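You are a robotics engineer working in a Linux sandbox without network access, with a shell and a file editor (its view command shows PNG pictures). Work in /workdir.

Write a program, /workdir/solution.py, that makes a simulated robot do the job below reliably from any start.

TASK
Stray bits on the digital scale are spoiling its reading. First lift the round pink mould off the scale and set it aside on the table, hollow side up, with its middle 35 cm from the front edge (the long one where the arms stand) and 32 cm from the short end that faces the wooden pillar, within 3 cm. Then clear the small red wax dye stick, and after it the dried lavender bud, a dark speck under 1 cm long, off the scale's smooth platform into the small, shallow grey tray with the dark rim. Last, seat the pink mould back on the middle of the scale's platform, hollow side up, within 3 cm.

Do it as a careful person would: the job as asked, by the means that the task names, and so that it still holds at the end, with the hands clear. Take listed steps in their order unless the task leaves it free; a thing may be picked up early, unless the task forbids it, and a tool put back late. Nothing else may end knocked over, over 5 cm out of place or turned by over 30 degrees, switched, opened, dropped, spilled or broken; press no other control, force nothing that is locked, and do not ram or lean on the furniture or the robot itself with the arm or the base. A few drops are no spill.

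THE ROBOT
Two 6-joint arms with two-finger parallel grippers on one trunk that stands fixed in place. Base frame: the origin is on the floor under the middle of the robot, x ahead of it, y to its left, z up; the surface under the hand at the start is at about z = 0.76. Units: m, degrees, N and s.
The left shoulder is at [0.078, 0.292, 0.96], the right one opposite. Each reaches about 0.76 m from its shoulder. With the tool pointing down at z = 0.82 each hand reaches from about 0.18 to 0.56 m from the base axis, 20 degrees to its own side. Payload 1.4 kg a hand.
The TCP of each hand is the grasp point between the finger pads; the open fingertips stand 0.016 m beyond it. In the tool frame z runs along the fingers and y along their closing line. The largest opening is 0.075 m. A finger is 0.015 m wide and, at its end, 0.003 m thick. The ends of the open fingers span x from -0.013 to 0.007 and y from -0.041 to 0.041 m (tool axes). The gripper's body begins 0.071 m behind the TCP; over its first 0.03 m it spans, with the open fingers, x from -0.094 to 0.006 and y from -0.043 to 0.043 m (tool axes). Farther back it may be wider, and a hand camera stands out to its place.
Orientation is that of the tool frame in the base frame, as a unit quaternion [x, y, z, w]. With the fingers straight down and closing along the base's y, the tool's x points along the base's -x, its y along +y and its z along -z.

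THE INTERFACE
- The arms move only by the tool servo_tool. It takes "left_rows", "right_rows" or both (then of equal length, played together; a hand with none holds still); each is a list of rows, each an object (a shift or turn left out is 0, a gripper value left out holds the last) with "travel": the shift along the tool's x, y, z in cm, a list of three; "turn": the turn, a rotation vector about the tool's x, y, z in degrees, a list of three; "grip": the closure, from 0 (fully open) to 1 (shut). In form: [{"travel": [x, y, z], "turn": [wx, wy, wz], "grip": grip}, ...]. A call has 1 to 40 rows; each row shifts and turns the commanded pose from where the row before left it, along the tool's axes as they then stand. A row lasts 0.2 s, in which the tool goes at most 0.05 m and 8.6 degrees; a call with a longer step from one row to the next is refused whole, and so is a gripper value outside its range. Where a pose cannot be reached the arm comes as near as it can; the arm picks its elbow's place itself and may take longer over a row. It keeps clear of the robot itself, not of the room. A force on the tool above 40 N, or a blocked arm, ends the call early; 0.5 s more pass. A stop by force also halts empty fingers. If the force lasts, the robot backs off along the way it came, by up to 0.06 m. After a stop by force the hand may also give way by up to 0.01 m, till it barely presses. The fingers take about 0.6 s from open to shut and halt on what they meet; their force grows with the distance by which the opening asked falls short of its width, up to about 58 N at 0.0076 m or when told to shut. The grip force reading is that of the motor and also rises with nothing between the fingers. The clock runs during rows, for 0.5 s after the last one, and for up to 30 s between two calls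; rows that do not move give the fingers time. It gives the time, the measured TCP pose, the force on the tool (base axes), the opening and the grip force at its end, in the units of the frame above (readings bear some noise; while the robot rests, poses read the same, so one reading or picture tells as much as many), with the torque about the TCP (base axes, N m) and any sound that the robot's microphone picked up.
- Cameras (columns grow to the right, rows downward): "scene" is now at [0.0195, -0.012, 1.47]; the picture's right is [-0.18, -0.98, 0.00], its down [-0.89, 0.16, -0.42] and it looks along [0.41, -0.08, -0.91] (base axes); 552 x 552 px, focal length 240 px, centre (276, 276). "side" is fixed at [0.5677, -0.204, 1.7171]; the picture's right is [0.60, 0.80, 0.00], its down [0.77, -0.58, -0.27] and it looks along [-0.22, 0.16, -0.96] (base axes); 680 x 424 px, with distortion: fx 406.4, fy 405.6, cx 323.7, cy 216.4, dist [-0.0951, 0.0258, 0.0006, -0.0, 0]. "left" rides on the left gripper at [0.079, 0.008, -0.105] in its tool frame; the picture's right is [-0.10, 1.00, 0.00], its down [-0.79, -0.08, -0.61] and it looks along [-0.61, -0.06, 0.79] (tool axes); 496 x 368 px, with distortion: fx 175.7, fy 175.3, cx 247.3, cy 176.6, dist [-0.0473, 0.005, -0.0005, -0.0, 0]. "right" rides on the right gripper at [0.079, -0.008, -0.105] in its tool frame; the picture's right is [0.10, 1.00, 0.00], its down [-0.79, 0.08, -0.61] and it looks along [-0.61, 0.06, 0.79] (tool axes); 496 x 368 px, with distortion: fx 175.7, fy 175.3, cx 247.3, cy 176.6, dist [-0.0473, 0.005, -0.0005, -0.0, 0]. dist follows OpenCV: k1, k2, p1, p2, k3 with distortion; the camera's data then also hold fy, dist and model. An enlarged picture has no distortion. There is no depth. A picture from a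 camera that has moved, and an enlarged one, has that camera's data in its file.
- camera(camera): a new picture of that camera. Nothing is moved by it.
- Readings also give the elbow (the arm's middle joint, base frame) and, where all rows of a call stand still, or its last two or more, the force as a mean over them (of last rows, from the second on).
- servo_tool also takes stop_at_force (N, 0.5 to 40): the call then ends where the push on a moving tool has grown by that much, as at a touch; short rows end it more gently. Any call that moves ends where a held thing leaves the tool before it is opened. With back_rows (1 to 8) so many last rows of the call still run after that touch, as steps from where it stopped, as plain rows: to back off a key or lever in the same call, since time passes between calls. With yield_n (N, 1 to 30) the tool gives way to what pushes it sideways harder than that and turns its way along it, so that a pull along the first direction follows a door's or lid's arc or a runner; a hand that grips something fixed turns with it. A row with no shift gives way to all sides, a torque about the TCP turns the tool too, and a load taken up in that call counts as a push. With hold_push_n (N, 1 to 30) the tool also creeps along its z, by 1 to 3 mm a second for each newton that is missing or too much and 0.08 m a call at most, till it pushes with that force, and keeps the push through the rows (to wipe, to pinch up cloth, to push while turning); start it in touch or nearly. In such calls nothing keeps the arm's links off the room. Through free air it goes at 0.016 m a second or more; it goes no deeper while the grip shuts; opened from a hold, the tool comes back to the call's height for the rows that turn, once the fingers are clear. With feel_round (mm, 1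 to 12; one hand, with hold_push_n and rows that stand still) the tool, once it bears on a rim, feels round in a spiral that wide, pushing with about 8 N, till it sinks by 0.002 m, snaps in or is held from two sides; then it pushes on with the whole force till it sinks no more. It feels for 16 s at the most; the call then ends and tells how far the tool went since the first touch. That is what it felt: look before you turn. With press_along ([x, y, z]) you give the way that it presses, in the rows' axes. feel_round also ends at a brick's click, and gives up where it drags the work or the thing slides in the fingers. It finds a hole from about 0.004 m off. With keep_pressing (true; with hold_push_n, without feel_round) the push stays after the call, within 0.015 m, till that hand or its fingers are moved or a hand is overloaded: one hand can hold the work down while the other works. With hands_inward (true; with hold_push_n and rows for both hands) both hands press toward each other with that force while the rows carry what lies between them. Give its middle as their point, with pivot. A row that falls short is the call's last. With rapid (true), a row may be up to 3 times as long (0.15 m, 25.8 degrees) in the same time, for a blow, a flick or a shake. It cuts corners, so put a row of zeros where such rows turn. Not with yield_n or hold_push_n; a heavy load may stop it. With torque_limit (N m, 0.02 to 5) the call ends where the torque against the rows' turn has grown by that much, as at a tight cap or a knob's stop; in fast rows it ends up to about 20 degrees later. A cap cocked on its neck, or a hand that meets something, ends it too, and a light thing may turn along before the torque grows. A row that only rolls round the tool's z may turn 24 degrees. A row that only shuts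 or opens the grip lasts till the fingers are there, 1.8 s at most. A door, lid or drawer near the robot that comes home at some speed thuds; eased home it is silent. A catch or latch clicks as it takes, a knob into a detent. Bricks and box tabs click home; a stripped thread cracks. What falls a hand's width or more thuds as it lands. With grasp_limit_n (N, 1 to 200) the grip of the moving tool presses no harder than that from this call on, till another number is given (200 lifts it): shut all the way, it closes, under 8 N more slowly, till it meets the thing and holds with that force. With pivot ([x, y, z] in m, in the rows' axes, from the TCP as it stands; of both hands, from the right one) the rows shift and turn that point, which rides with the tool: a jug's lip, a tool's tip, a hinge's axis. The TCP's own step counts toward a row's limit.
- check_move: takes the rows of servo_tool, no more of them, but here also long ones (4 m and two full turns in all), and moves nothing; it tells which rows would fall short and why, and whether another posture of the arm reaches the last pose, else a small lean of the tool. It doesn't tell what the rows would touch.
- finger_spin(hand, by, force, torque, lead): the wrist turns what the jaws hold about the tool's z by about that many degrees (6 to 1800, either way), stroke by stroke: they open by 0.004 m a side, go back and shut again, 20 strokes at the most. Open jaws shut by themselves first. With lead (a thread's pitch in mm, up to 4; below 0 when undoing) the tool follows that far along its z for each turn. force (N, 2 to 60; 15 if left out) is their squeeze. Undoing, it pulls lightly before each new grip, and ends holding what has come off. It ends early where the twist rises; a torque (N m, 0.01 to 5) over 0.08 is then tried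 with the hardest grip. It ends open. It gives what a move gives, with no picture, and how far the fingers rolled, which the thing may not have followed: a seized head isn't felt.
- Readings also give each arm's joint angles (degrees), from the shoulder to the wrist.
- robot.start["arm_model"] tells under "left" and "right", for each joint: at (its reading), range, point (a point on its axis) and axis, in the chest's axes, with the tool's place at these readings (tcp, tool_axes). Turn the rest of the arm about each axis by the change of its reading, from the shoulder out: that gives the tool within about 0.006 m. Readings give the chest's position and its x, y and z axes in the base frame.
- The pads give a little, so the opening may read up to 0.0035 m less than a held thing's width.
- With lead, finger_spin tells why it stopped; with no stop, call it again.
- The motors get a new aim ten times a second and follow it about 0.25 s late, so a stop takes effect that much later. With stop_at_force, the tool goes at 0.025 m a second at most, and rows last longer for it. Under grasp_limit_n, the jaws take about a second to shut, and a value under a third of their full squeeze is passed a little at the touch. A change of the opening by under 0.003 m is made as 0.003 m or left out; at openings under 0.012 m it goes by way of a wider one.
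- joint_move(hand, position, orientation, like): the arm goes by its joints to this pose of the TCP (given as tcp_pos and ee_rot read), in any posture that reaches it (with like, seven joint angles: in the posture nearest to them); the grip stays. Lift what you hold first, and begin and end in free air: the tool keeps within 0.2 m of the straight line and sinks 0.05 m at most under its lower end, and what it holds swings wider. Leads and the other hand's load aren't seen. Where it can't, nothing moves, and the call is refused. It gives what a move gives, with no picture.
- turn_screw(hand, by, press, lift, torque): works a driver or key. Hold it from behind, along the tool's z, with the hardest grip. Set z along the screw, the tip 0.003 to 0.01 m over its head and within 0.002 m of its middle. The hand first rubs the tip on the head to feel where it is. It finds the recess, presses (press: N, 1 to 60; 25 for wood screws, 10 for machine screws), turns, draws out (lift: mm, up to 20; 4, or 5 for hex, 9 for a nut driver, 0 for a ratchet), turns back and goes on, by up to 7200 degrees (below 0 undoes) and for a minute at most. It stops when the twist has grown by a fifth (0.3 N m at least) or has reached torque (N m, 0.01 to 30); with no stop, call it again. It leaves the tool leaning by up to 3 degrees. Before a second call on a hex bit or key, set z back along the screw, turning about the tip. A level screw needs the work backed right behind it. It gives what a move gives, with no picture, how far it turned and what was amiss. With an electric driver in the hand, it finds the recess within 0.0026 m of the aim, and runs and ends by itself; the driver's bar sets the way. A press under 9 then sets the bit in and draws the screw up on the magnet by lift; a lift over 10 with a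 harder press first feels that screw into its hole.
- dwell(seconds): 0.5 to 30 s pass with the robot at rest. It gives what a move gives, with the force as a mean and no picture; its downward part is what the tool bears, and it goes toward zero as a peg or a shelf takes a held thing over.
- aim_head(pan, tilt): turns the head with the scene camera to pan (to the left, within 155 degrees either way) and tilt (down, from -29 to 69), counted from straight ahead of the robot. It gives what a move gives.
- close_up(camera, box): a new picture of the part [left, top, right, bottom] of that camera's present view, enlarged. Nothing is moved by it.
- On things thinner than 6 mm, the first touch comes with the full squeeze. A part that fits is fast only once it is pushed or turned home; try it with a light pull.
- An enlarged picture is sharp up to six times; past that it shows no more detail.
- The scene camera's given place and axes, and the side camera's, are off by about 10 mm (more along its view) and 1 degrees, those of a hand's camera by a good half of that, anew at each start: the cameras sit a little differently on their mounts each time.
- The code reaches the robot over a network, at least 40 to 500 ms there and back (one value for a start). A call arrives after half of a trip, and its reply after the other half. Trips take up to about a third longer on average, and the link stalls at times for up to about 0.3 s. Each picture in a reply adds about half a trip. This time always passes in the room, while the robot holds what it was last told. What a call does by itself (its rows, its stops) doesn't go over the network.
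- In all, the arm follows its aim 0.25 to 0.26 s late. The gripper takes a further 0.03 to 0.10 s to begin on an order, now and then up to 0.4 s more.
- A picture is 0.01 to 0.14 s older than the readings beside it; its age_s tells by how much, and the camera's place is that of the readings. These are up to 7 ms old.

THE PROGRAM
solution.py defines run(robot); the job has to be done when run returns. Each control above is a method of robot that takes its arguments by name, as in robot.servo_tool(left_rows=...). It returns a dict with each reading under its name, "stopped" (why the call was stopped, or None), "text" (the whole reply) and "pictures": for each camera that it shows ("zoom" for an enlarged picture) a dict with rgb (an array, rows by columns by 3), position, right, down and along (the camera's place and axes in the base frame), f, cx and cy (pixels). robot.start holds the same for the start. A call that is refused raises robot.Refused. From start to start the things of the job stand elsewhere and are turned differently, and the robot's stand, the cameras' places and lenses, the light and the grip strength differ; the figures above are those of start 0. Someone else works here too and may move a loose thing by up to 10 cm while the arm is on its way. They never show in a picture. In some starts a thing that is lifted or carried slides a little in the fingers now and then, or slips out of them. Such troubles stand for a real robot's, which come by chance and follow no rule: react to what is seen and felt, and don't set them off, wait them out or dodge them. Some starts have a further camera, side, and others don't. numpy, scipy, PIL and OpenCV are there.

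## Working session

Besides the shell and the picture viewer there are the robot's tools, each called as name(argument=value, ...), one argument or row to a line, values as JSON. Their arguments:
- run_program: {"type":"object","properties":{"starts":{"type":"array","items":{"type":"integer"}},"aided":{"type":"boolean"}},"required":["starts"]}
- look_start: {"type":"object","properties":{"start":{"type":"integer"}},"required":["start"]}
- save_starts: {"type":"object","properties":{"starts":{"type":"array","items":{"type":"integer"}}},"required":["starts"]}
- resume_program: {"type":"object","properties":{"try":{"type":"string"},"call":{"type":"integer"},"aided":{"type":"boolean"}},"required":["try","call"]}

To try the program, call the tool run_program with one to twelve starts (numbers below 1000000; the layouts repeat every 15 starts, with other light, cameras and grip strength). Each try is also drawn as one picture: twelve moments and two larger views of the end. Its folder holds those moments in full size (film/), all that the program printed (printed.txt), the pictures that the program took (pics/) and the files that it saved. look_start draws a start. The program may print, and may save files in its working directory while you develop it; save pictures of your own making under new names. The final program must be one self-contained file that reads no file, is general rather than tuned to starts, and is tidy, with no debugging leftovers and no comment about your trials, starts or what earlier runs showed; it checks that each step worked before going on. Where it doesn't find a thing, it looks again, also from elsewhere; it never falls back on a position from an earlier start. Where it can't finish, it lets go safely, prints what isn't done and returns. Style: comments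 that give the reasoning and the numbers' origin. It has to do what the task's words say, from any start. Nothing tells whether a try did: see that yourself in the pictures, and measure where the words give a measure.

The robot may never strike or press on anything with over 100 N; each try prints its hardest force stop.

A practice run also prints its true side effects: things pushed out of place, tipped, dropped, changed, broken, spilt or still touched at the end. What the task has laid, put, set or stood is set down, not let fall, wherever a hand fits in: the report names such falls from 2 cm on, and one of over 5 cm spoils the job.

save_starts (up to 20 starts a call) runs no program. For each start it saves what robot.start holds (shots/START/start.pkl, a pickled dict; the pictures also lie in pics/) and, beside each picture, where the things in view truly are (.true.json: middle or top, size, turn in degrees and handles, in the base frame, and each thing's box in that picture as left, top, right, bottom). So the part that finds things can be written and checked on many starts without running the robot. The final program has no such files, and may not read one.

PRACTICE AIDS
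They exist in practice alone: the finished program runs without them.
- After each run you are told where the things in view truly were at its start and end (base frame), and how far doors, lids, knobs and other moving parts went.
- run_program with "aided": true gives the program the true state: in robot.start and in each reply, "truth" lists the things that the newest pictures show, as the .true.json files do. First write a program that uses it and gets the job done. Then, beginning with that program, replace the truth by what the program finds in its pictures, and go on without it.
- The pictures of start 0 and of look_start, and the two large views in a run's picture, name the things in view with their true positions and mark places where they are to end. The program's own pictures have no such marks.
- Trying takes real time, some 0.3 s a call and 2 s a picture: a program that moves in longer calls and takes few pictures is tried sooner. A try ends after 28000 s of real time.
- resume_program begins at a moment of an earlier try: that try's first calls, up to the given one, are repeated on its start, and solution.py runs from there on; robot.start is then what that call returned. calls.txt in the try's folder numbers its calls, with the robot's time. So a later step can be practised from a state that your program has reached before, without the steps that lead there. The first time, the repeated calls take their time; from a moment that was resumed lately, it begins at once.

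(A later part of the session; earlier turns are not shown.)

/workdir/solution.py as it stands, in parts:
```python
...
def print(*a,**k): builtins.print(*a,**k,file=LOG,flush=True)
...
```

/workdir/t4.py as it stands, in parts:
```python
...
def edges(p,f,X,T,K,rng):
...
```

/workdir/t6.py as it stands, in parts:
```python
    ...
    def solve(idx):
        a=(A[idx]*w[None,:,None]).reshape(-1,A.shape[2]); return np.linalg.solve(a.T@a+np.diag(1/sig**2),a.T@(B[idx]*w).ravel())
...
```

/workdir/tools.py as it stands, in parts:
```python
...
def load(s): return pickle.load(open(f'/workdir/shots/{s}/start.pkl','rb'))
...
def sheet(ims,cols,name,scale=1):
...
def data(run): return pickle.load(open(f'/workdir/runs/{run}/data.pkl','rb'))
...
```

View /workdir/v/a.png

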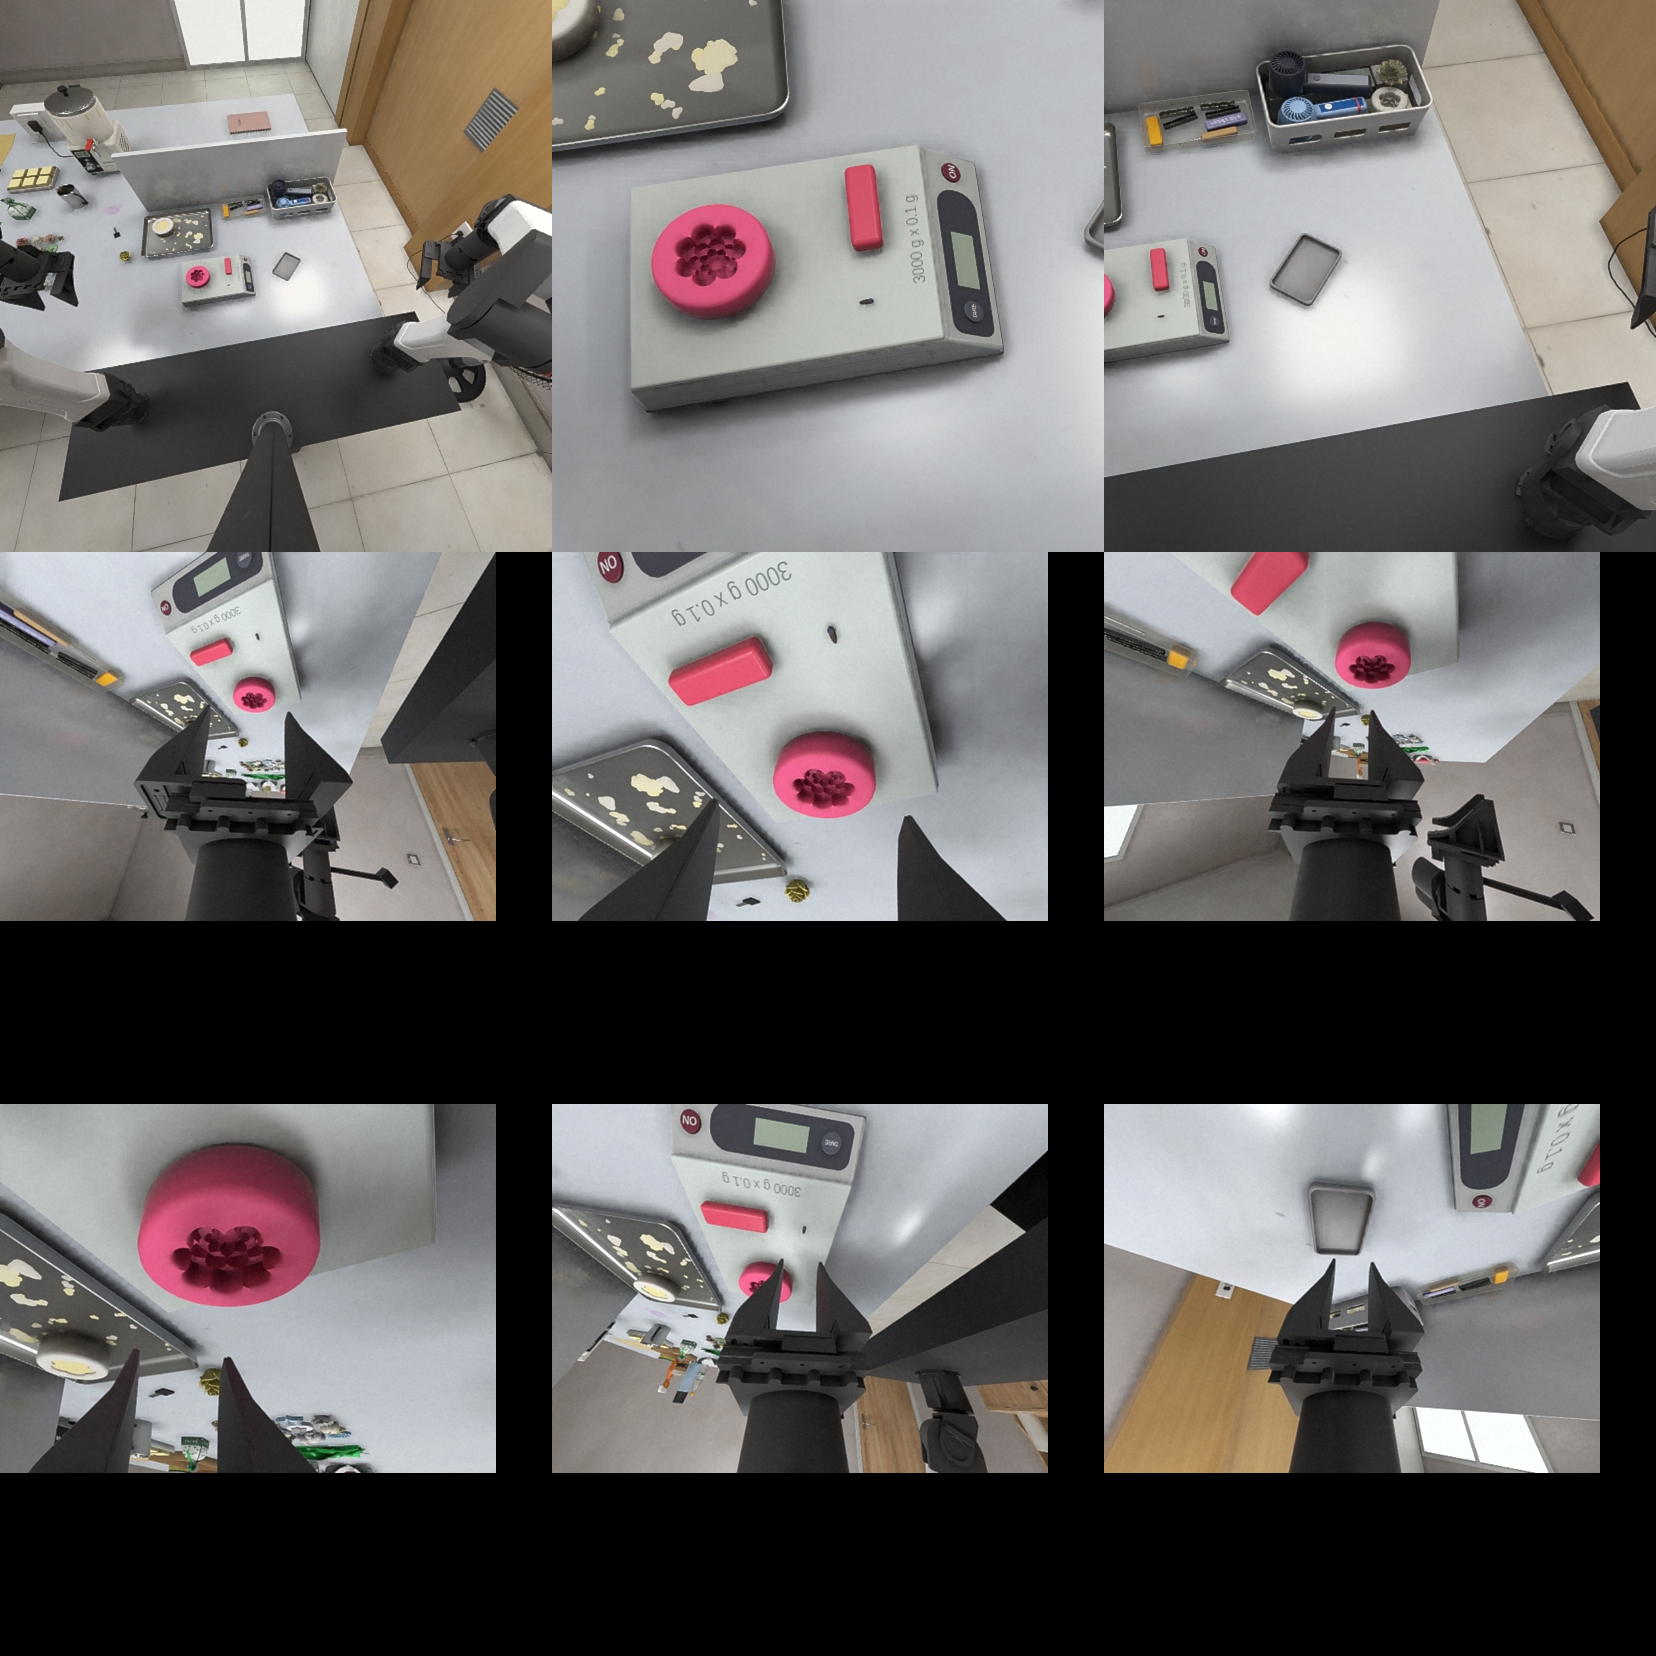

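```bash
mkdir -p /workdir/src && cd /workdir/src && cat > a_base.py <<'EOF'
"""Clear a digital scale: mould aside, wax stick and lavender bud into the tray, mould back.

The scale is the measuring standard. Its edges, fitted in a picture, give that camera's true
pose, which corrects the scene camera and calibrates the right arm, whose readings are several
millimetres and degrees off. Each thing is found again with the hand camera just before it is
touched, heights are felt, and after each step a new look at the table decides what comes next.

Lengths are in metres and headings in degrees. Sizes of things are measured from pictures.
"""
from dataclasses import dataclass

import cv2
import numpy as np
from scipy import ndimage
from scipy.optimize import least_squares
from scipy.spatial.transform import Rotation

# From the task.
TABLE = 0.76
FROM_FRONT, FROM_END = 0.35, 0.32
FULL_GAP = 0.075

# The things: length, width and height.
SCALE_HEIGHT = 0.041
PLATFORM = TABLE + SCALE_HEIGHT
PLATFORM_HALF = np.array([0.0717, 0.095])
PANEL_LENGTH = 0.037                        # the sloping part with the buttons, at the scale's -y end
MOULD = np.array([0.073, 0.073, 0.022])
MOULD_WALL = 0.015                          # from the flower-shaped hollow to the outside
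STICK = np.array([0.060, 0.020, 0.013])
BUD = np.array([0.009, 0.0035, 0.003])
TRAY = np.array([0.098, 0.066, 0.012])
TRAY_INSIDE = np.array([0.088, 0.056])
TRAY_FLOOR = TABLE + 0.003

# The point that all moves refer to, in the tool frame: midway between the fingertips' corners on
# the camera's side. The hand camera sees these corners, and they are lowest when the tool leans.
TIP = np.array([0.006, 0.0, 0.016])
UP = np.array([0.0, 0.0, 1.0])


class Trouble(Exception):
    """A step did not work out; a new look decides how to go on."""


# ---------------------------------------------------------------------------- geometry

def spin(vector):
    """The rotation matrix of a rotation vector in radians."""
    return cv2.Rodrigues(np.array(vector, float))[0]


def spin_of(matrix):
    return Rotation.from_matrix(matrix).as_rotvec()


def about_z(degrees):
    return spin(np.radians(degrees) * UP)


def facing(yaw, tilt):
    """Tool axes with the camera behind the fingers, as seen along the heading yaw, the jaws
    closing level across that heading, and the fingers leaning forward by tilt."""
    return about_z(yaw) @ spin([0, -np.radians(tilt), 0]) @ np.diag([-1.0, 1.0, -1.0])


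def heading(vector):
    return np.degrees(np.arctan2(vector[1], vector[0]))


def wrapped(degrees):
    return (degrees + 180) % 360 - 180


def at_height(point, z):
    return np.array([point[0], point[1], z])


def apart(a, b):
    """Distance as seen from above."""
    return float(np.hypot(a[0] - b[0], a[1] - b[1]))


@dataclass
class Thing:
    """Something that stands level: the middle of its underside, its heading and its size."""
    foot: np.ndarray
    yaw: float
    size: np.ndarray

    def world(self, local):
        return self.foot + np.asarray(local) @ about_z(self.yaw).T

    def local(self, points):
        return (np.asarray(points) - self.foot) @ about_z(self.yaw)

    def outside(self, points):
        """How far points lie outside its outline as seen from above; negative inside."""
        local = self.local(points)[..., :2]
        if self.size is MOULD:
            return np.linalg.norm(local, axis=-1) - MOULD[0] / 2
        over = np.abs(local) - self.size[:2] / 2
        return np.linalg.norm(np.maximum(over, 0), axis=-1) + np.minimum(over.max(axis=-1), 0)

    @property
    def top(self):
        return self.foot[2] + self.size[2]


class Scale(Thing):
    """The whole scale, panel included. The panel lies toward its own -y."""

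    def __init__(self, middle, yaw):
        self.middle = at_height(middle, PLATFORM)
        foot = self.middle + about_z(yaw) @ [0, -PANEL_LENGTH / 2, -SCALE_HEIGHT]
        super().__init__(foot, yaw, np.r_[2 * PLATFORM_HALF + [0, PANEL_LENGTH], SCALE_HEIGHT])

    def off_platform(self, points):
        """How far points lie beyond the platform's nearest edge; negative on it."""
        local = (np.asarray(points) - self.middle) @ about_z(self.yaw)
        return (np.abs(local[..., :2]) - PLATFORM_HALF).max(axis=-1)


class View:
    """An undistorted picture, with its camera's pose corrected by world = turn @ given + shift."""

    def __init__(self, picture, turn=np.eye(3), shift=np.zeros(3)):
        self.rgb = cv2.GaussianBlur(picture["rgb"].astype(np.float32), (0, 0), 0.7)
        self.position = turn @ picture["position"] + shift
        self.axes = turn @ np.array([picture["right"], picture["down"], picture["along"]]).T
        self.f = picture["f"]
        self.centre = np.array([picture["cx"], picture["cy"]]) - 0.5   # OpenCV counts pixel middles
        self.size = np.array(self.rgb.shape[1::-1])

    def project(self, points):
        seen = (np.asarray(points) - self.position) @ self.axes
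        return self.centre + self.f * seen[..., :2] / np.maximum(seen[..., 2:], 1e-3)

    def ray(self, pixels):
        flat = (np.asarray(pixels) - self.centre) / self.f
        return flat @ self.axes[:, :2].T + self.axes[:, 2]

    def hit(self, pixels, z):
        """Where the pixels' rays meet the level plane at height z."""
        ray = self.ray(pixels)
        return self.position + ray * (z - self.position[2]) / np.minimum(ray[..., 2:], -1e-3)

    def pixels_per_metre(self, point):
        return self.f / max((point - self.position) @ self.axes[:, 2], 0.02)

    def shows(self, pixels, margin=3):
        return np.all((pixels > margin) & (pixels < self.size - 1 - margin), axis=-1)

    def colours(self, pixels):
        pixels = pixels.astype(np.float32)
        return cv2.remap(self.rgb, pixels[..., 0], pixels[..., 1], cv2.INTER_LINEAR,
                         borderMode=cv2.BORDER_REPLICATE)

    def plan(self, middle, reach, step):
        """The level plane through middle, redrawn as seen from above: its points, their
        colours, and which of them the picture shows. Rows go along y and columns along x."""
        steps = np.arange(-reach, reach + step / 2, step)
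        points = middle + np.dstack([*np.meshgrid(steps, steps), np.zeros((len(steps),) * 2)])
        pixels = self.project(points)
        return points, self.colours(pixels), self.shows(pixels)

EOF
cat > b_see.py <<'EOF'

# ---------------------------------------------------------------------------- seeing the scale

def scale_edges():
    """Points on the scale's clear edges, from the platform's middle, with each edge's direction
    (counter-clockwise from above) and kind: 1 round the light display, -1 round the dark field
    that holds it, 0 round the platform. The figures are millimetres; the panel slopes by 40 deg."""
    def panel(across, down):
        return np.array([across, -114.2 - down * 0.766, -17.0 - down * 0.643])

    def ring(corners, counts, trim, kind):
        for a, b, count in zip(corners, corners[1:] + corners[:1], counts):
            inward = (b - a) * trim / np.linalg.norm(b - a)
            yield a + inward, b - inward, count, kind

    x, y = 1000 * PLATFORM_HALF
    display = [panel(-32.35, 8.75), panel(8.2, 8.75), panel(8.2, -8.75), panel(-32.35, -8.75)]
    platform = [np.array([i * x, j * y, 0]) for i, j in ((-1, -1), (1, -1), (1, 1), (-1, 1))]
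    lines = [*ring(display, (8, 4, 8, 4), 3, 1), *ring(platform, (20, 28, 20, 28), 5, 0),
             (panel(-56, 15.9), panel(26, 15.9), 14, -1), (panel(26, -15.9), panel(-56, -15.9), 14, -1),
             (panel(-66.1, -7), panel(-66.1, 7), 5, -1), (panel(41.6, 2), panel(41.6, -2), 3, -1)]
    points = np.vstack([np.linspace(a, b, count) for a, b, count, _ in lines]) / 1000
    along = np.vstack([[(b - a) / np.linalg.norm(b - a)] * count for a, b, count, _ in lines])
    return points, along, np.hstack([[kind] * count for _, _, count, kind in lines])


EDGE_POINTS, EDGE_ALONG, EDGE_KIND = scale_edges()
DISPLAY = EDGE_POINTS[EDGE_KIND == 1]


def find_displays(view):
    """Outlines of light, convex holes in dark patches; the greenest, likeliest display first."""
    grey = view.rgb.mean(axis=2)
    found = []
    for share in (0.5, 0.62):
        dark = (grey < share * np.percentile(grey, 80)).astype(np.uint8)
        outlines, family = cv2.findContours(dark, cv2.RETR_CCOMP, cv2.CHAIN_APPROX_NONE)
        for outline, links in zip(outlines, [] if family is None else family[0]):
            area = cv2.contourArea(outline)
            if links[3] >= 0 and area > max(40, 0.85 * cv2.contourArea(cv2.convexHull(outline))):
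                inside = cv2.drawContours(np.zeros_like(dark), [outline], 0, 1, -1) > 0
                red, green, blue = np.log(np.median(view.rgb[inside], axis=0) + 8)
                found.append((green - (red + blue) / 2, outline[:, 0].astype(float)))
    return [outline for _, outline in sorted(found, key=lambda item: -item[0])]


def match_edges(view, points, along, kind, reach):
    """Search across each expected edge, reach pixels either way, for the real one."""
    pixels = view.project(points)
    tangent = view.project(points + 0.001 * along) - pixels
    tangent /= np.linalg.norm(tangent, axis=1, keepdims=True) + 1e-9
    normal = tangent @ [[0, 1], [-1, 0]]
    steps = np.arange(-reach - 2, reach + 2.01, 0.5)
    line = pixels[:, None] + steps[:, None] * normal[:, None]
    colours = sum(view.colours(line + side * tangent[:, None]) for side in (-1.5, 0, 1.5)) / 3
    grey, logs = colours.mean(axis=2), np.log(colours + 8)
    green = logs[..., 1] - (logs[..., 0] + logs[..., 2]) / 2
    fall = (grey[:, :-4] - grey[:, 4:]) / (np.median(grey, axis=1, keepdims=True) + 8)
    # The platform may be as bright as the table, but it is greener. Black fingers and red
    # things in front of it make edges that are not its own.
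    foreign = ((ndimage.minimum_filter1d(grey, 13) < 62)
               | (ndimage.maximum_filter1d(logs[..., 0] - logs[..., 1], 13) > 0.12))[:, 2:-2]
    rim = np.hypot(fall, 4 * np.maximum(green[:, :-4] - green[:, 4:], 0)) * ~foreign
    strength, steps = np.where(kind[:, None] == 0, rim, kind[:, None] * fall), steps[2:-2]
    best = np.argmax(strength * np.exp(-0.5 * (steps / reach) ** 2), axis=1).clip(1, len(steps) - 2)
    a, b, c = (strength[np.arange(len(best)), best + i] for i in (-1, 0, 1))
    offset = steps[best] + 0.5 * np.clip(0.5 * (a - c) / np.minimum(a - 2 * b + c, -1e-6), -1, 1)
    good = (b > np.where(kind == 0, 0.05, 0.2)) & (a > 0) & (c > 0) & (np.abs(offset) < reach)
    return pixels + offset[:, None] * normal, normal, good & view.shows(pixels)


@dataclass
class ScaleFit:
    """Where the scale appears to be, how many edge points agree, and the covariance of its
    shift and turn about the pivot that the fit was given."""
    middle: np.ndarray
    axes: np.ndarray
    support: int
    covariance: np.ndarray


def fit_scale(view, scale, display, pivot, doubt):
    """Fit the scale's edges in six degrees of freedom, beginning with its display on the given
    outline. doubt is how far the camera's axes may be off, in degrees."""
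    axes = about_z(scale.yaw)
    points = scale.middle + EDGE_POINTS @ axes.T
    anchor = points[EDGE_KIND == 1].mean(axis=0)
    depth = (anchor - view.position) @ view.axes[:, 2]
    first = view.position + depth * view.ray(display.mean(axis=0)) - anchor
    prior = np.r_[[0.03] * 3, np.radians([doubt] * 3)]

    def moved(x, these):
        return pivot + x[:3] + (these - pivot) @ spin(x[3:]).T

    # The panel's edges are unmistakable and come first; then the search narrows on all edges.
    x = np.r_[first, np.zeros(3)]
    for number, reach in enumerate((0.005, 0.003, 0.008, 0.005, 0.003, 0.0015, 0.0015)):
        use = (EDGE_KIND != 0) | (number >= 2)
        reach = max(2.5, reach * view.f / np.linalg.norm(scale.middle - view.position))
        pixels, normal, good = match_edges(view, moved(x, points[use]),
                                           EDGE_ALONG[use] @ (spin(x[3:]) @ axes).T, EDGE_KIND[use], reach)

        def misfit(x):
            across = np.sum((view.project(moved(x, points[use])) - pixels) * normal, axis=1)
            return np.r_[across[good], 0.5 * x / prior]

        result = least_squares(misfit, x, loss="cauchy", f_scale=max(0.5, reach / 5), x_scale=prior)
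        x = result.x
    # Neighbouring edge points err alike, so each counts as good to 1.5 pixels only.
    covariance = 1.5 ** 2 * np.linalg.inv(result.jac.T @ result.jac + np.diag(prior ** -2.0))
    support = int(np.sum(np.abs(result.fun[:-6]) < 0.8))
    return ScaleFit(moved(x, scale.middle), spin(x[3:]) @ axes, support, covariance)


def best_fit(fits):
    """The fit with the most support, if at least half of the 156 edge points agree."""
    best = None
    for fit in fits:
        if best is None or fit.support > best.support:
            best = fit
        if best.support > 110:
            break
    return best if best and best.support >= 78 else None


def refit_scale(view, scale, pivot, doubt):
    """Fit a scale whose place is roughly known."""
    expected = view.project(scale.middle + DISPLAY @ about_z(scale.yaw).T)
    area = cv2.contourArea(cv2.convexHull(expected.astype(np.float32)))
    displays = [outline for outline in find_displays(view)
                if 0.5 * area < cv2.contourArea(outline.astype(np.float32)) < 2 * area]
    return best_fit(fit_scale(view, scale, outline, pivot, doubt) for outline in displays[:6])


def search_scale(view):
    """Find the scale anywhere: try each outline of the display's size, both ways round."""
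    def fits():
        middle = DISPLAY.mean(axis=0)
        for outline in find_displays(view):
            flat = view.hit(outline, PLATFORM + middle[2])[:, :2].astype(np.float32)
            centre, (length, width), yaw = cv2.minAreaRect(flat)
            if length < width:
                length, width, yaw = width, length, yaw + 90
            if 0.032 < length < 0.055 and 0.006 < width < 0.026:
                for yaw in (yaw, yaw + 180):
                    guess = Scale(np.r_[centre, 0] - about_z(yaw) @ middle, wrapped(yaw))
                    yield fit_scale(view, guess, outline, guess.middle, 3)
    return best_fit(fits())


# ---------------------------------------------------------------------------- seeing red things

def redness(colours):
    """About 0.4 on the mould and the stick and about 0 on the table, whatever the light."""
    red, green = colours[..., 0], colours[..., 1]
    return (red - green) / (red + green + 20)


def is_red(colours):
    return redness(colours) > 0.22


def rounded_shape(size):
    """Points whose convex hull is the mould or the stick, rounded edges included."""
    arc = np.radians([0, 30, 60, 90])
    if size is MOULD:
        rings = [(MOULD[0] / 2 - edge * (1 - np.cos(a)), z + way * edge * (np.sin(a) - 1))
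                 for a in arc for z, way, edge in ((MOULD[2], 1, 0.003), (0, -1, 0.001))]
        return np.array([[radius * np.cos(a), radius * np.sin(a), z] for radius, z in rings
                         for a in np.radians(np.arange(0, 360, 5))])
    edge = 0.0025
    corner = size / 2 - edge + edge * np.array(
        [[np.cos(a) * np.cos(b), np.sin(a) * np.cos(b), np.sin(b)] for a in arc for b in arc])
    return np.vstack([corner * [i, j, k] for i in (-1, 1) for j in (-1, 1) for k in (-1, 1)]) + UP * size[2] / 2


def red_outline(view, mask):
    """The mask's outline to a fraction of a pixel, where it is the thing's own: not where a
    dark finger, another red thing or the picture's border cuts it."""
    outlines = cv2.findContours(mask.astype(np.uint8), cv2.RETR_EXTERNAL, cv2.CHAIN_APPROX_NONE)[0]
    outline = max(outlines, key=len)[:, 0].astype(float)
    normal = (np.roll(outline, -3, axis=0) - np.roll(outline, 3, axis=0)) @ [[0, 1], [-1, 0]]
    normal /= np.linalg.norm(normal, axis=1, keepdims=True) + 1e-9
    normal *= np.sign(np.sum(normal * (outline - outline.mean(axis=0))))
    every = max(1, len(outline) // 150)
    outline, normal = outline[::every], normal[::every]
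    colours = view.colours(outline[:, None] + np.arange(-4, 4.1, 0.5)[:, None] * normal[:, None])
    excess = colours[..., 0] - colours[..., 1]
    share = np.clip((excess - excess[:, -1:]) / (excess[:, :1] - excess[:, -1:] + 1e-6), 0, 1)
    offset = 0.5 * share[:, 1:].sum(axis=1) - 3.75
    own = (colours[:, -1].mean(axis=1) > 60) & (excess[:, 0] > 2 * np.abs(excess[:, -1]))
    return (outline + offset[:, None] * normal)[own & view.shows(outline, 5)]


def beyond_hull(points, pixels):
    """How far the pixels lie outside the points' convex hull; negative inside."""
    hull = points[cv2.convexHull(points.astype(np.float32), returnPoints=False)[:, 0]]
    side = np.roll(hull, -1, axis=0) - hull
    length = np.linalg.norm(side, axis=1)
    real = length > 1e-3
    normal = side[real] @ [[0, -1], [1, 0]] / length[real, None]
    return np.max(pixels @ normal.T - np.sum(normal * hull[real], axis=1), axis=1)


def fit_outline(view, outline, guess):
    """Move and turn a level thing until its silhouette fits the outline. Its height is free, so
    its apparent size tells its distance. Returns the thing and the median misfit in metres."""
    shape = rounded_shape(guess.size)
    zoom = view.pixels_per_metre(guess.foot)

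    def thing(x):
        return Thing(guess.foot + x[:3] / 1000, guess.yaw + x[3], guess.size)

    def misfit(x):
        return np.r_[beyond_hull(view.project(thing(x).world(shape)), outline), x[2] / 30, x[3] / 100]

    x = np.zeros(4)
    for tolerance in (0.003 * zoom, 0.7):
        result = least_squares(misfit, x, loss="cauchy", f_scale=tolerance, max_nfev=40)
        x = result.x
    return thing(x), np.median(np.abs(result.fun[:-2])) / zoom


def silhouette(view, thing):
    hull = cv2.convexHull(view.project(thing.world(rounded_shape(thing.size))).astype(np.float32))
    return cv2.fillConvexPoly(np.zeros(view.rgb.shape[:2], np.uint8), np.int32(hull.round()), 1) > 0


def red_patches(view, without=None):
    """Masks of the red patches, the largest first, leaving out a known thing's silhouette."""
    red = ndimage.binary_fill_holes(is_red(view.rgb))
    if without is not None:
        margin = int(2 + 0.002 * view.pixels_per_metre(without.foot))
        red &= ~ndimage.binary_dilation(silhouette(view, without), iterations=margin)
    labels, count = ndimage.label(ndimage.binary_opening(red, iterations=2))
    areas = np.bincount(labels.ravel())
    return [labels == i for i in sorted(range(1, count + 1), key=lambda i: -areas[i])[:6] if areas[i] > 100]


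def explains(view, thing, mask):
    """Whether the thing, where it is in view, is red in the picture."""
    inside = silhouette(view, thing) & (view.rgb.max(axis=2) > 75)
    return inside.sum() > 100 and (inside & mask).sum() > 0.6 * inside.sum()


def find_mould(view, near):
    """The mould as it appears, within 0.5 m of near. It is fitted from the widest part of a red
    patch, so a stick that touches it in the picture does no harm."""
    for mask in red_patches(view):
        depth = ndimage.distance_transform_edt(mask)
        middle = view.hit(np.argwhere(depth > 0.9 * depth.max()).mean(axis=0)[::-1], near[2] + MOULD[2] / 2)
        outline = red_outline(view, mask)
        if apart(middle, near) > 0.5 or len(outline) < 40 or depth.max() < 0.018 * view.pixels_per_metre(middle):
            continue
        mould, misfit = fit_outline(view, outline, Thing(at_height(middle, near[2]), 0, MOULD))
        if misfit < 0.0012 and abs(mould.foot[2] - near[2]) < 0.08 and explains(view, mould, mask):
            return mould
    return None


def hollow_up(view, mould):
    """The hollow shows as a middle that is darker than the ring around it."""
    ring = np.array([[np.cos(a), np.sin(a), 0] for a in np.radians(np.arange(0, 360, 10))])
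    circles = mould.foot + UP * MOULD[2] + np.array([0.006, 0.011, 0.016, 0.029])[:, None, None] * ring
    red = view.colours(view.project(circles))[..., 0]
    return np.percentile(red[:3], 30) < 0.85 * np.median(red[3])


def find_stick(view, near, mould):
    """The stick as it appears, lying flat or on edge, within 0.5 m of near."""
    found = []
    for mask in red_patches(view, mould):
        flat = view.hit(np.argwhere(mask)[:, ::-1], near[2] + STICK[2] / 2)[:, :2].astype(np.float32)
        centre, (length, width), yaw = cv2.minAreaRect(flat)
        if length < width:
            length, width, yaw = width, length, yaw + 90
        outline = red_outline(view, mask)
        if apart(centre, near) > 0.5 or len(outline) < 30 or not (0.03 < length < 0.11 and width < 0.06):
            continue
        for size, handicap in ((STICK, 1.0), (STICK[[0, 2, 1]], 1.5)):
            stick, misfit = fit_outline(view, outline, Thing(at_height(centre, near[2]), yaw, size))
            if misfit < 0.0015 and abs(stick.foot[2] - near[2]) < 0.09 and explains(view, stick, mask):
                found.append((misfit * handicap, stick))
    return min(found, key=lambda item: item[0])[1] if found else None

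EOF
cat > /workdir/dev.py <<'EOF'
import glob
from tools import *
for f in sorted(glob.glob('/workdir/src/[a-y]_*.py')): exec(compile(open(f).read(),f,'exec'))
np.set_printoptions(precision=1,suppress=True)
EOF
cd /workdir; cat > u1.py <<'EOF'
exec(open('dev.py').read())
import time
for s in [0,1,3,8,9,12]:
    D=data(f'005_start{s}'); T=D['truth']; c=np.array(T['scale platform_top']['top'])
    t=time.time(); v=View(D['scene_tray']); f=search_scale(v); print(s,'tray view',f and f.support,round(time.time()-t,2))
    t=time.time(); v=View(D['scene_scale']); f=search_scale(v); print(s,f.support,(f.middle-c)*1000,np.degrees(spin_of(f.axes)),np.sqrt(np.diag(f.covariance))*([1000]*3+[57.3]*3),round(time.time()-t,2))
    turn=f.axes.T; v=View(D['scene_scale'],turn,c-turn@f.middle)
    t=time.time(); m=find_mould(v,c); st=find_stick(v,c,m)
    print('   mould',(m.foot+UP*.011-T['seven-petal silicone mould']['centre'])*1000,hollow_up(v,m),'stick',(st.foot+UP*.0065-T['wax dye stick']['centre'])*1000,round(st.yaw,1),st.size*1000,round(time.time()-t,2))
EOF
python u1.py
```

```text
0 tray view 111 0.08
0 155 [12.1 10.2 -6.2] [ 0.1 -0.5  0.4] [0.6 0.2 1.1 0.3 0.3 0.2] 0.08
   mould [ 15.6   6.4 -23.7] True stick [ 21.1   3.5 -32.9] -0.0 [60. 20. 13.] 0.26
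1 tray view 116 0.34
1 144 [-12.1   2.1  -7.8] [0.2 0.7 0.5] [0.5 0.1 1.  0.4 0.3 0.2] 0.08
   mould [ 14.8   4.6 -26.3] True stick [ 14.2  -0.1 -25.3] 0.1 [60. 20. 13.] 0.27
3 tray view 103 0.92
3 144 [-9.5  4.7 -3.6] [0.2 0.8 0.7] [0.4 0.2 0.9 0.3 0.3 0.1] 0.08
   mould [ 12.8   5.9 -22.2] True stick [ 16.4   2.7 -28.9] 0.2 [60. 20. 13.] 0.3
8 tray view 156 0.1
8 144 [-13.6   8.2   4.9] [-0.2  0.3  0.8] [0.7 0.2 1.2 0.4 0.3 0.2] 0.09
   mould [ 15.4   2.  -21. ] True stick [ 18.5  -1.8 -25.8] 0.1 [60. 20. 13.] 0.27
9 tray view 156 0.22
9 151 [ -9.  -21.2   7.4] [-1.2 -0.1 -0.7] [0.7 0.2 1.2 0.4 0.3 0.2] 0.23
   mould [ 16.8   4.  -23.1] True stick [ 18.8   0.1 -26.2] 0.1 [60. 20. 13.] 0.29
12 tray view 156 0.18
12 146 [ -1.    9.1 -14.8] [-0.1  0.6 -0.6] [0.7 0.2 1.3 0.4 0.3 0.2] 0.19
   mould [ 15.7   2.6 -24. ] True stick [ 16.6  -1.4 -25.7] 0.2 [60. 20. 13.] 0.25
```

```bash
cd /workdir; cat > u2.py <<'EOF'
exec(open('dev.py').read())
PAR,V=pickle.load(open('V.pkl','rb'))
M=[];S=[];seen=set()
for run,n,p,c,r in V:
    if n[0]=='q': continue
    T=data(run)['truth'] if run not in seen or 1 else T
    v=View(p); sc=Scale(c,0); f=refit_scale(v,sc,c,8 if n[0]!='s' else 2)
    if not f or f.support<110: continue
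    turn=f.axes.T; v=View(p,turn,c-turn@f.middle)
    m=find_mould(v,c); st=find_stick(v,c,m)
    mt=np.array(T['seven-petal silicone mould']['centre']); s_t=np.array(T['wax dye stick']['centre'])
    for k,mask in [(0,x) for x in red_patches(v)]:
        o=red_outline(v,mask)
        if len(o)<40: continue
        X=v.hit(o.mean(0),0.81); v2=View.__new__(View); v2.__dict__=dict(v.__dict__); v2.rgb=None
        if apart(X,mt)<0.01: M.append((run,n,v2,o,at_height(mt,0.801)))
        if apart(X,s_t)<0.008: S.append((run,n,v2,o,at_height(s_t,0.801)))
print(len(M),len(S))
pickle.dump([[(a,b,v.__dict__,o,t) for a,b,v,o,t in L] for L in(M,S)],open('MS.pkl','wb'))
EOF
python u2.py; cat > u3.py <<'EOF'
exec(open('dev.py').read())
np.set_printoptions(precision=2)
def mk(d): v=View.__new__(View); v.__dict__=d; return v
M,S=[[(a,b,mk(v),o,t) for a,b,v,o,t in L] for L in pickle.load(open('MS.pkl','rb'))]
arc=np.radians([0,30,60,90]); A=np.radians(np.arange(0,360,5))
def mshape(q):
    rt,rb,h,et,eb=q
    rings=[(rt-et*(1-np.cos(a)),h+et*(np.sin(a)-1)) for a in arc]+[(rb-eb*(1-np.cos(a)),-eb*(np.sin(a)-1)) for a in arc]
    return np.vstack([np.c_[r*np.cos(A),r*np.sin(A),0*A+z] for r,z in rings])/1000
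d=np.array([[np.cos(a)*np.cos(b),np.sin(a)*np.cos(b),np.sin(b)] for a in arc for b in arc])
def sshape(q):
    l,w,h,e,tp=q
    return np.vstack([(np.array([l-tp*(k>0),w-tp*(k>0),h])/2-e+e*d)*[i,j,k] for i in(-1,1) for j in(-1,1) for k in(-1,1)])/1000+UP*h/2000
for L,sh,q0 in((M,mshape,[36,36,22,3,1]),(S,sshape,[60,20,13,2.5,0])):
    x=np.r_[q0,0.,np.zeros(3*len(L))]; nk=6
    def res(i,q,y):
        run,n,v,o,t=L[i]; return beyond_hull(v.project(sh(q[:5])+t+y/1000),o)-q[5]
    for g in range(8):
        H=np.zeros((len(x),len(x))); b=np.zeros(len(x))
        for i in range(len(L)):
            idx=np.r_[np.arange(nk),nk+3*i+np.arange(3)]; z=x[idx]; e=res(i,z[:nk],z[nk:])
            J=np.array([(res(i,(z+dd)[:nk],(z+dd)[nk:])-e)/1e-2 for dd in 1e-2*np.eye(nk+3)]).T; w=1/(1+(e/.5)**2)
            H[np.ix_(idx,idx)]+=J.T@(J*w[:,None]); b[idx]+=J.T@(e*w)
            k=idx[nk:]; H[k,k]+=3; b[k]+=3*x[k]
        x-=np.linalg.solve(H+1e-1*np.eye(len(x)),b)
    print(x[:nk],'off',x[nk:].reshape(-1,3).mean(0),x[nk:].reshape(-1,3).std(0),np.median([np.median(np.abs(res(i,x[:nk],x[nk+3*i:nk+3*i+3]))) for i in range(len(L))]))
EOF
python u3.py
```

```text
34 44
[36.71 35.16 23.34  4.56  4.72 -0.5 ] off [ 0.1  -0.17  0.01] [0.17 0.6  0.67] 0.14499911067542115
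[59.76 19.8  14.37  4.62 -0.88 -0.96] off [ 0.24 -0.22  0.1 ] [0.14 0.38 0.25] 0.08886902519557233
```

```bash
cd /workdir; sed -i 's|        x-=np.linalg.solve(H+1e-1|        for j,val in FIX(q0): H[j,j]+=1e7; b[j]+=1e7*(x[j]-val)\n        x-=np.linalg.solve(H+1e-1|' u3.py; for fx in "[(2,q0[2])]" "[(2,q0[2]),(5,-0.5)]" "[(5,-0.6)]"; do (echo "FIX=lambda q0:$fx"; cat u3.py) > u3b.py; python u3b.py; done
```

```text
[36.53 35.   22.    2.96  4.31 -0.31] off [ 0.14 -0.05  0.19] [0.19 0.65 0.69] 0.16119245817866767
[59.16 19.29 13.    3.79 -1.05 -0.68] off [ 0.39 -0.02  0.34] [0.18 0.45 0.26] 0.10187817397196075
[36.67 35.1  22.    2.87  3.95 -0.5 ] off [ 0.15 -0.08  0.24] [0.19 0.63 0.72] 0.17135599439967564
[58.89 18.94 13.    3.87 -1.19 -0.5 ] off [ 0.39 -0.03  0.31] [0.17 0.46 0.25] 0.11051250896339226
[36.78 35.22 23.55  4.77  4.64 -0.6 ] off [ 0.1  -0.2   0.01] [0.17 0.59 0.67] 0.1470275462638142
[59.17 19.14 13.89  4.46 -1.13 -0.6 ] off [ 0.29 -0.16  0.14] [0.14 0.41 0.21] 0.09924294520341609
```

```bash
cd /workdir; python - <<'EOF'
s=open('src/b_see.py').read()
s=s.replace("""        rings = [(MOULD[0] / 2 - edge * (1 - np.cos(a)), z + way * edge * (np.sin(a) - 1))
                 for a in arc for z, way, edge in ((MOULD[2], 1, 0.003), (0, -1, 0.001))]""","""        rings = [(radius - edge * (1 - np.cos(a)), z + way * edge * (np.sin(a) - 1)) for a in arc
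                 for radius, z, way, edge in ((0.0366, MOULD[2], 1, 0.003), (0.0351, 0, -1, 0.004))]""")
s=s.replace("""    edge = 0.0025
    corner = size / 2 - edge + edge""","""    edge = 0.0041
    corner = size / 2 - edge + edge""")
s=s.replace("""    offset = 0.5 * share[:, 1:].sum(axis=1) - 3.75
""","""    offset = 0.5 * share[:, 1:].sum(axis=1) - 3.25    # half a pixel outward: the rim is shaded
""")
open('src/b_see.py','w').write(s)
EOF
python u1.py | grep mould; cat > u4.py <<'EOF'
exec(open('dev.py').read())
ims=[]
for s in [0,1,3,8,9,12]:
    D=data(f'005_start{s}'); T=D['truth']; t=np.array(T['small weighing tray']['centre'])
    for n in ['scene_tray','tray','tray_z']:
        P,C,ok=View(D[n]).plan(t,0.09,0.0007); ims.append(np.uint8(C*ok[...,None]))
sheet(ims,6,'v/a.png')
EOF
python u4.py
```

```text
   mould [ 0.  -0.8  0.9] True stick [ 3.4  0.  -3.5] -0.0 [60. 20. 13.] 0.26
   mould [ 1.7 -0.3 -2.3] True stick [ 3.  -0.7 -3.6] 0.1 [60. 20. 13.] 0.26
   mould [ 0.2 -0.7  0.4] True stick [ 2.1 -0.3 -1.9] 0.2 [60. 20. 13.] 0.24
   mould [-1.1 -1.1  2.3] True stick [ 1.3 -1.  -0.1] 0.1 [60. 20. 13.] 0.22
   mould [-0.1 -0.9  1.1] True stick [ 1.4 -0.8 -0.1] 0.1 [60. 20. 13.] 0.23
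   mould [ 0.  -0.9  1. ] True stick [ 1.7 -1.  -0.6] 0.2 [60. 20. 13.] 0.25
```

View /workdir/v/a.png

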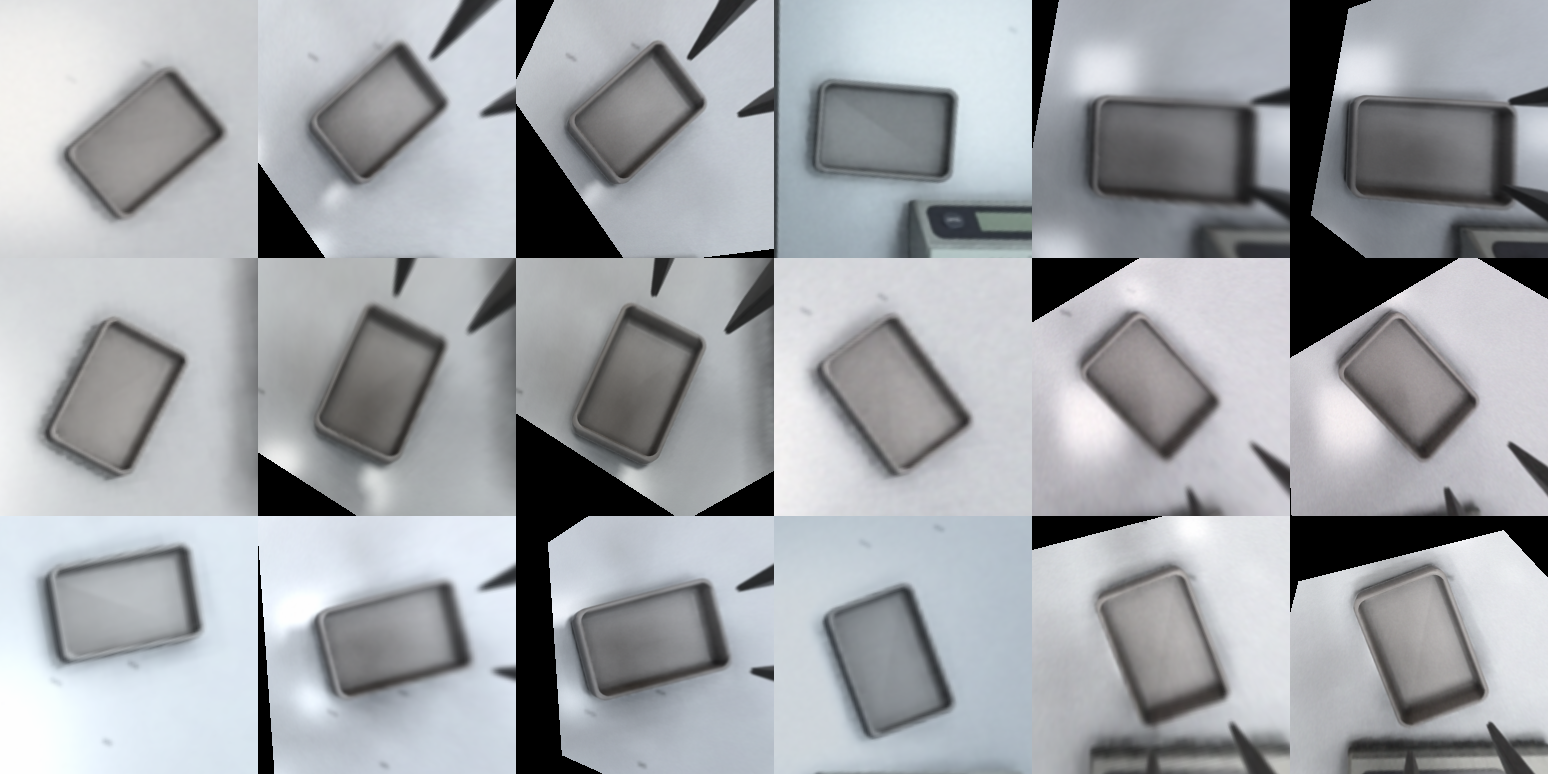

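```bash
cd /workdir; cat > u5.py <<'EOF'
exec(open('dev.py').read())
PAR,V=pickle.load(open('V.pkl','rb'))
ims=[]
for run,n,p,c,r in V:
    if (n=='over') or (n=='bud' and run[-1] in '1389') or (n in('p0','p2') and run[-1] in '18' and 0):
        turn=r['R'].T; v=View(p,turn,c-turn@r['c'])
        P,C,ok=v.plan(at_height(c-[0.12,0,0],TABLE),0.3,0.002); im=np.uint8(C*ok[...,None]); cv2.putText(im,run[4:]+n+' %.2f'%c[0],(2,14),0,.5,(255,255,0),1); ims.append(im)
for s in [0,1,3,8,9]:
    D=data(f'005_start{s}'); c=np.array(D['truth']['scale platform_top']['top'])
    P,C,ok=View(D['scene_tray']).plan(at_height(c-[0.0,0.4,0],TABLE),0.3,0.002); ims.append(np.uint8(C*ok[...,None]))
sheet(ims,5,'v/a.png')
EOF
python u5.py
```

```text
(no output)
```

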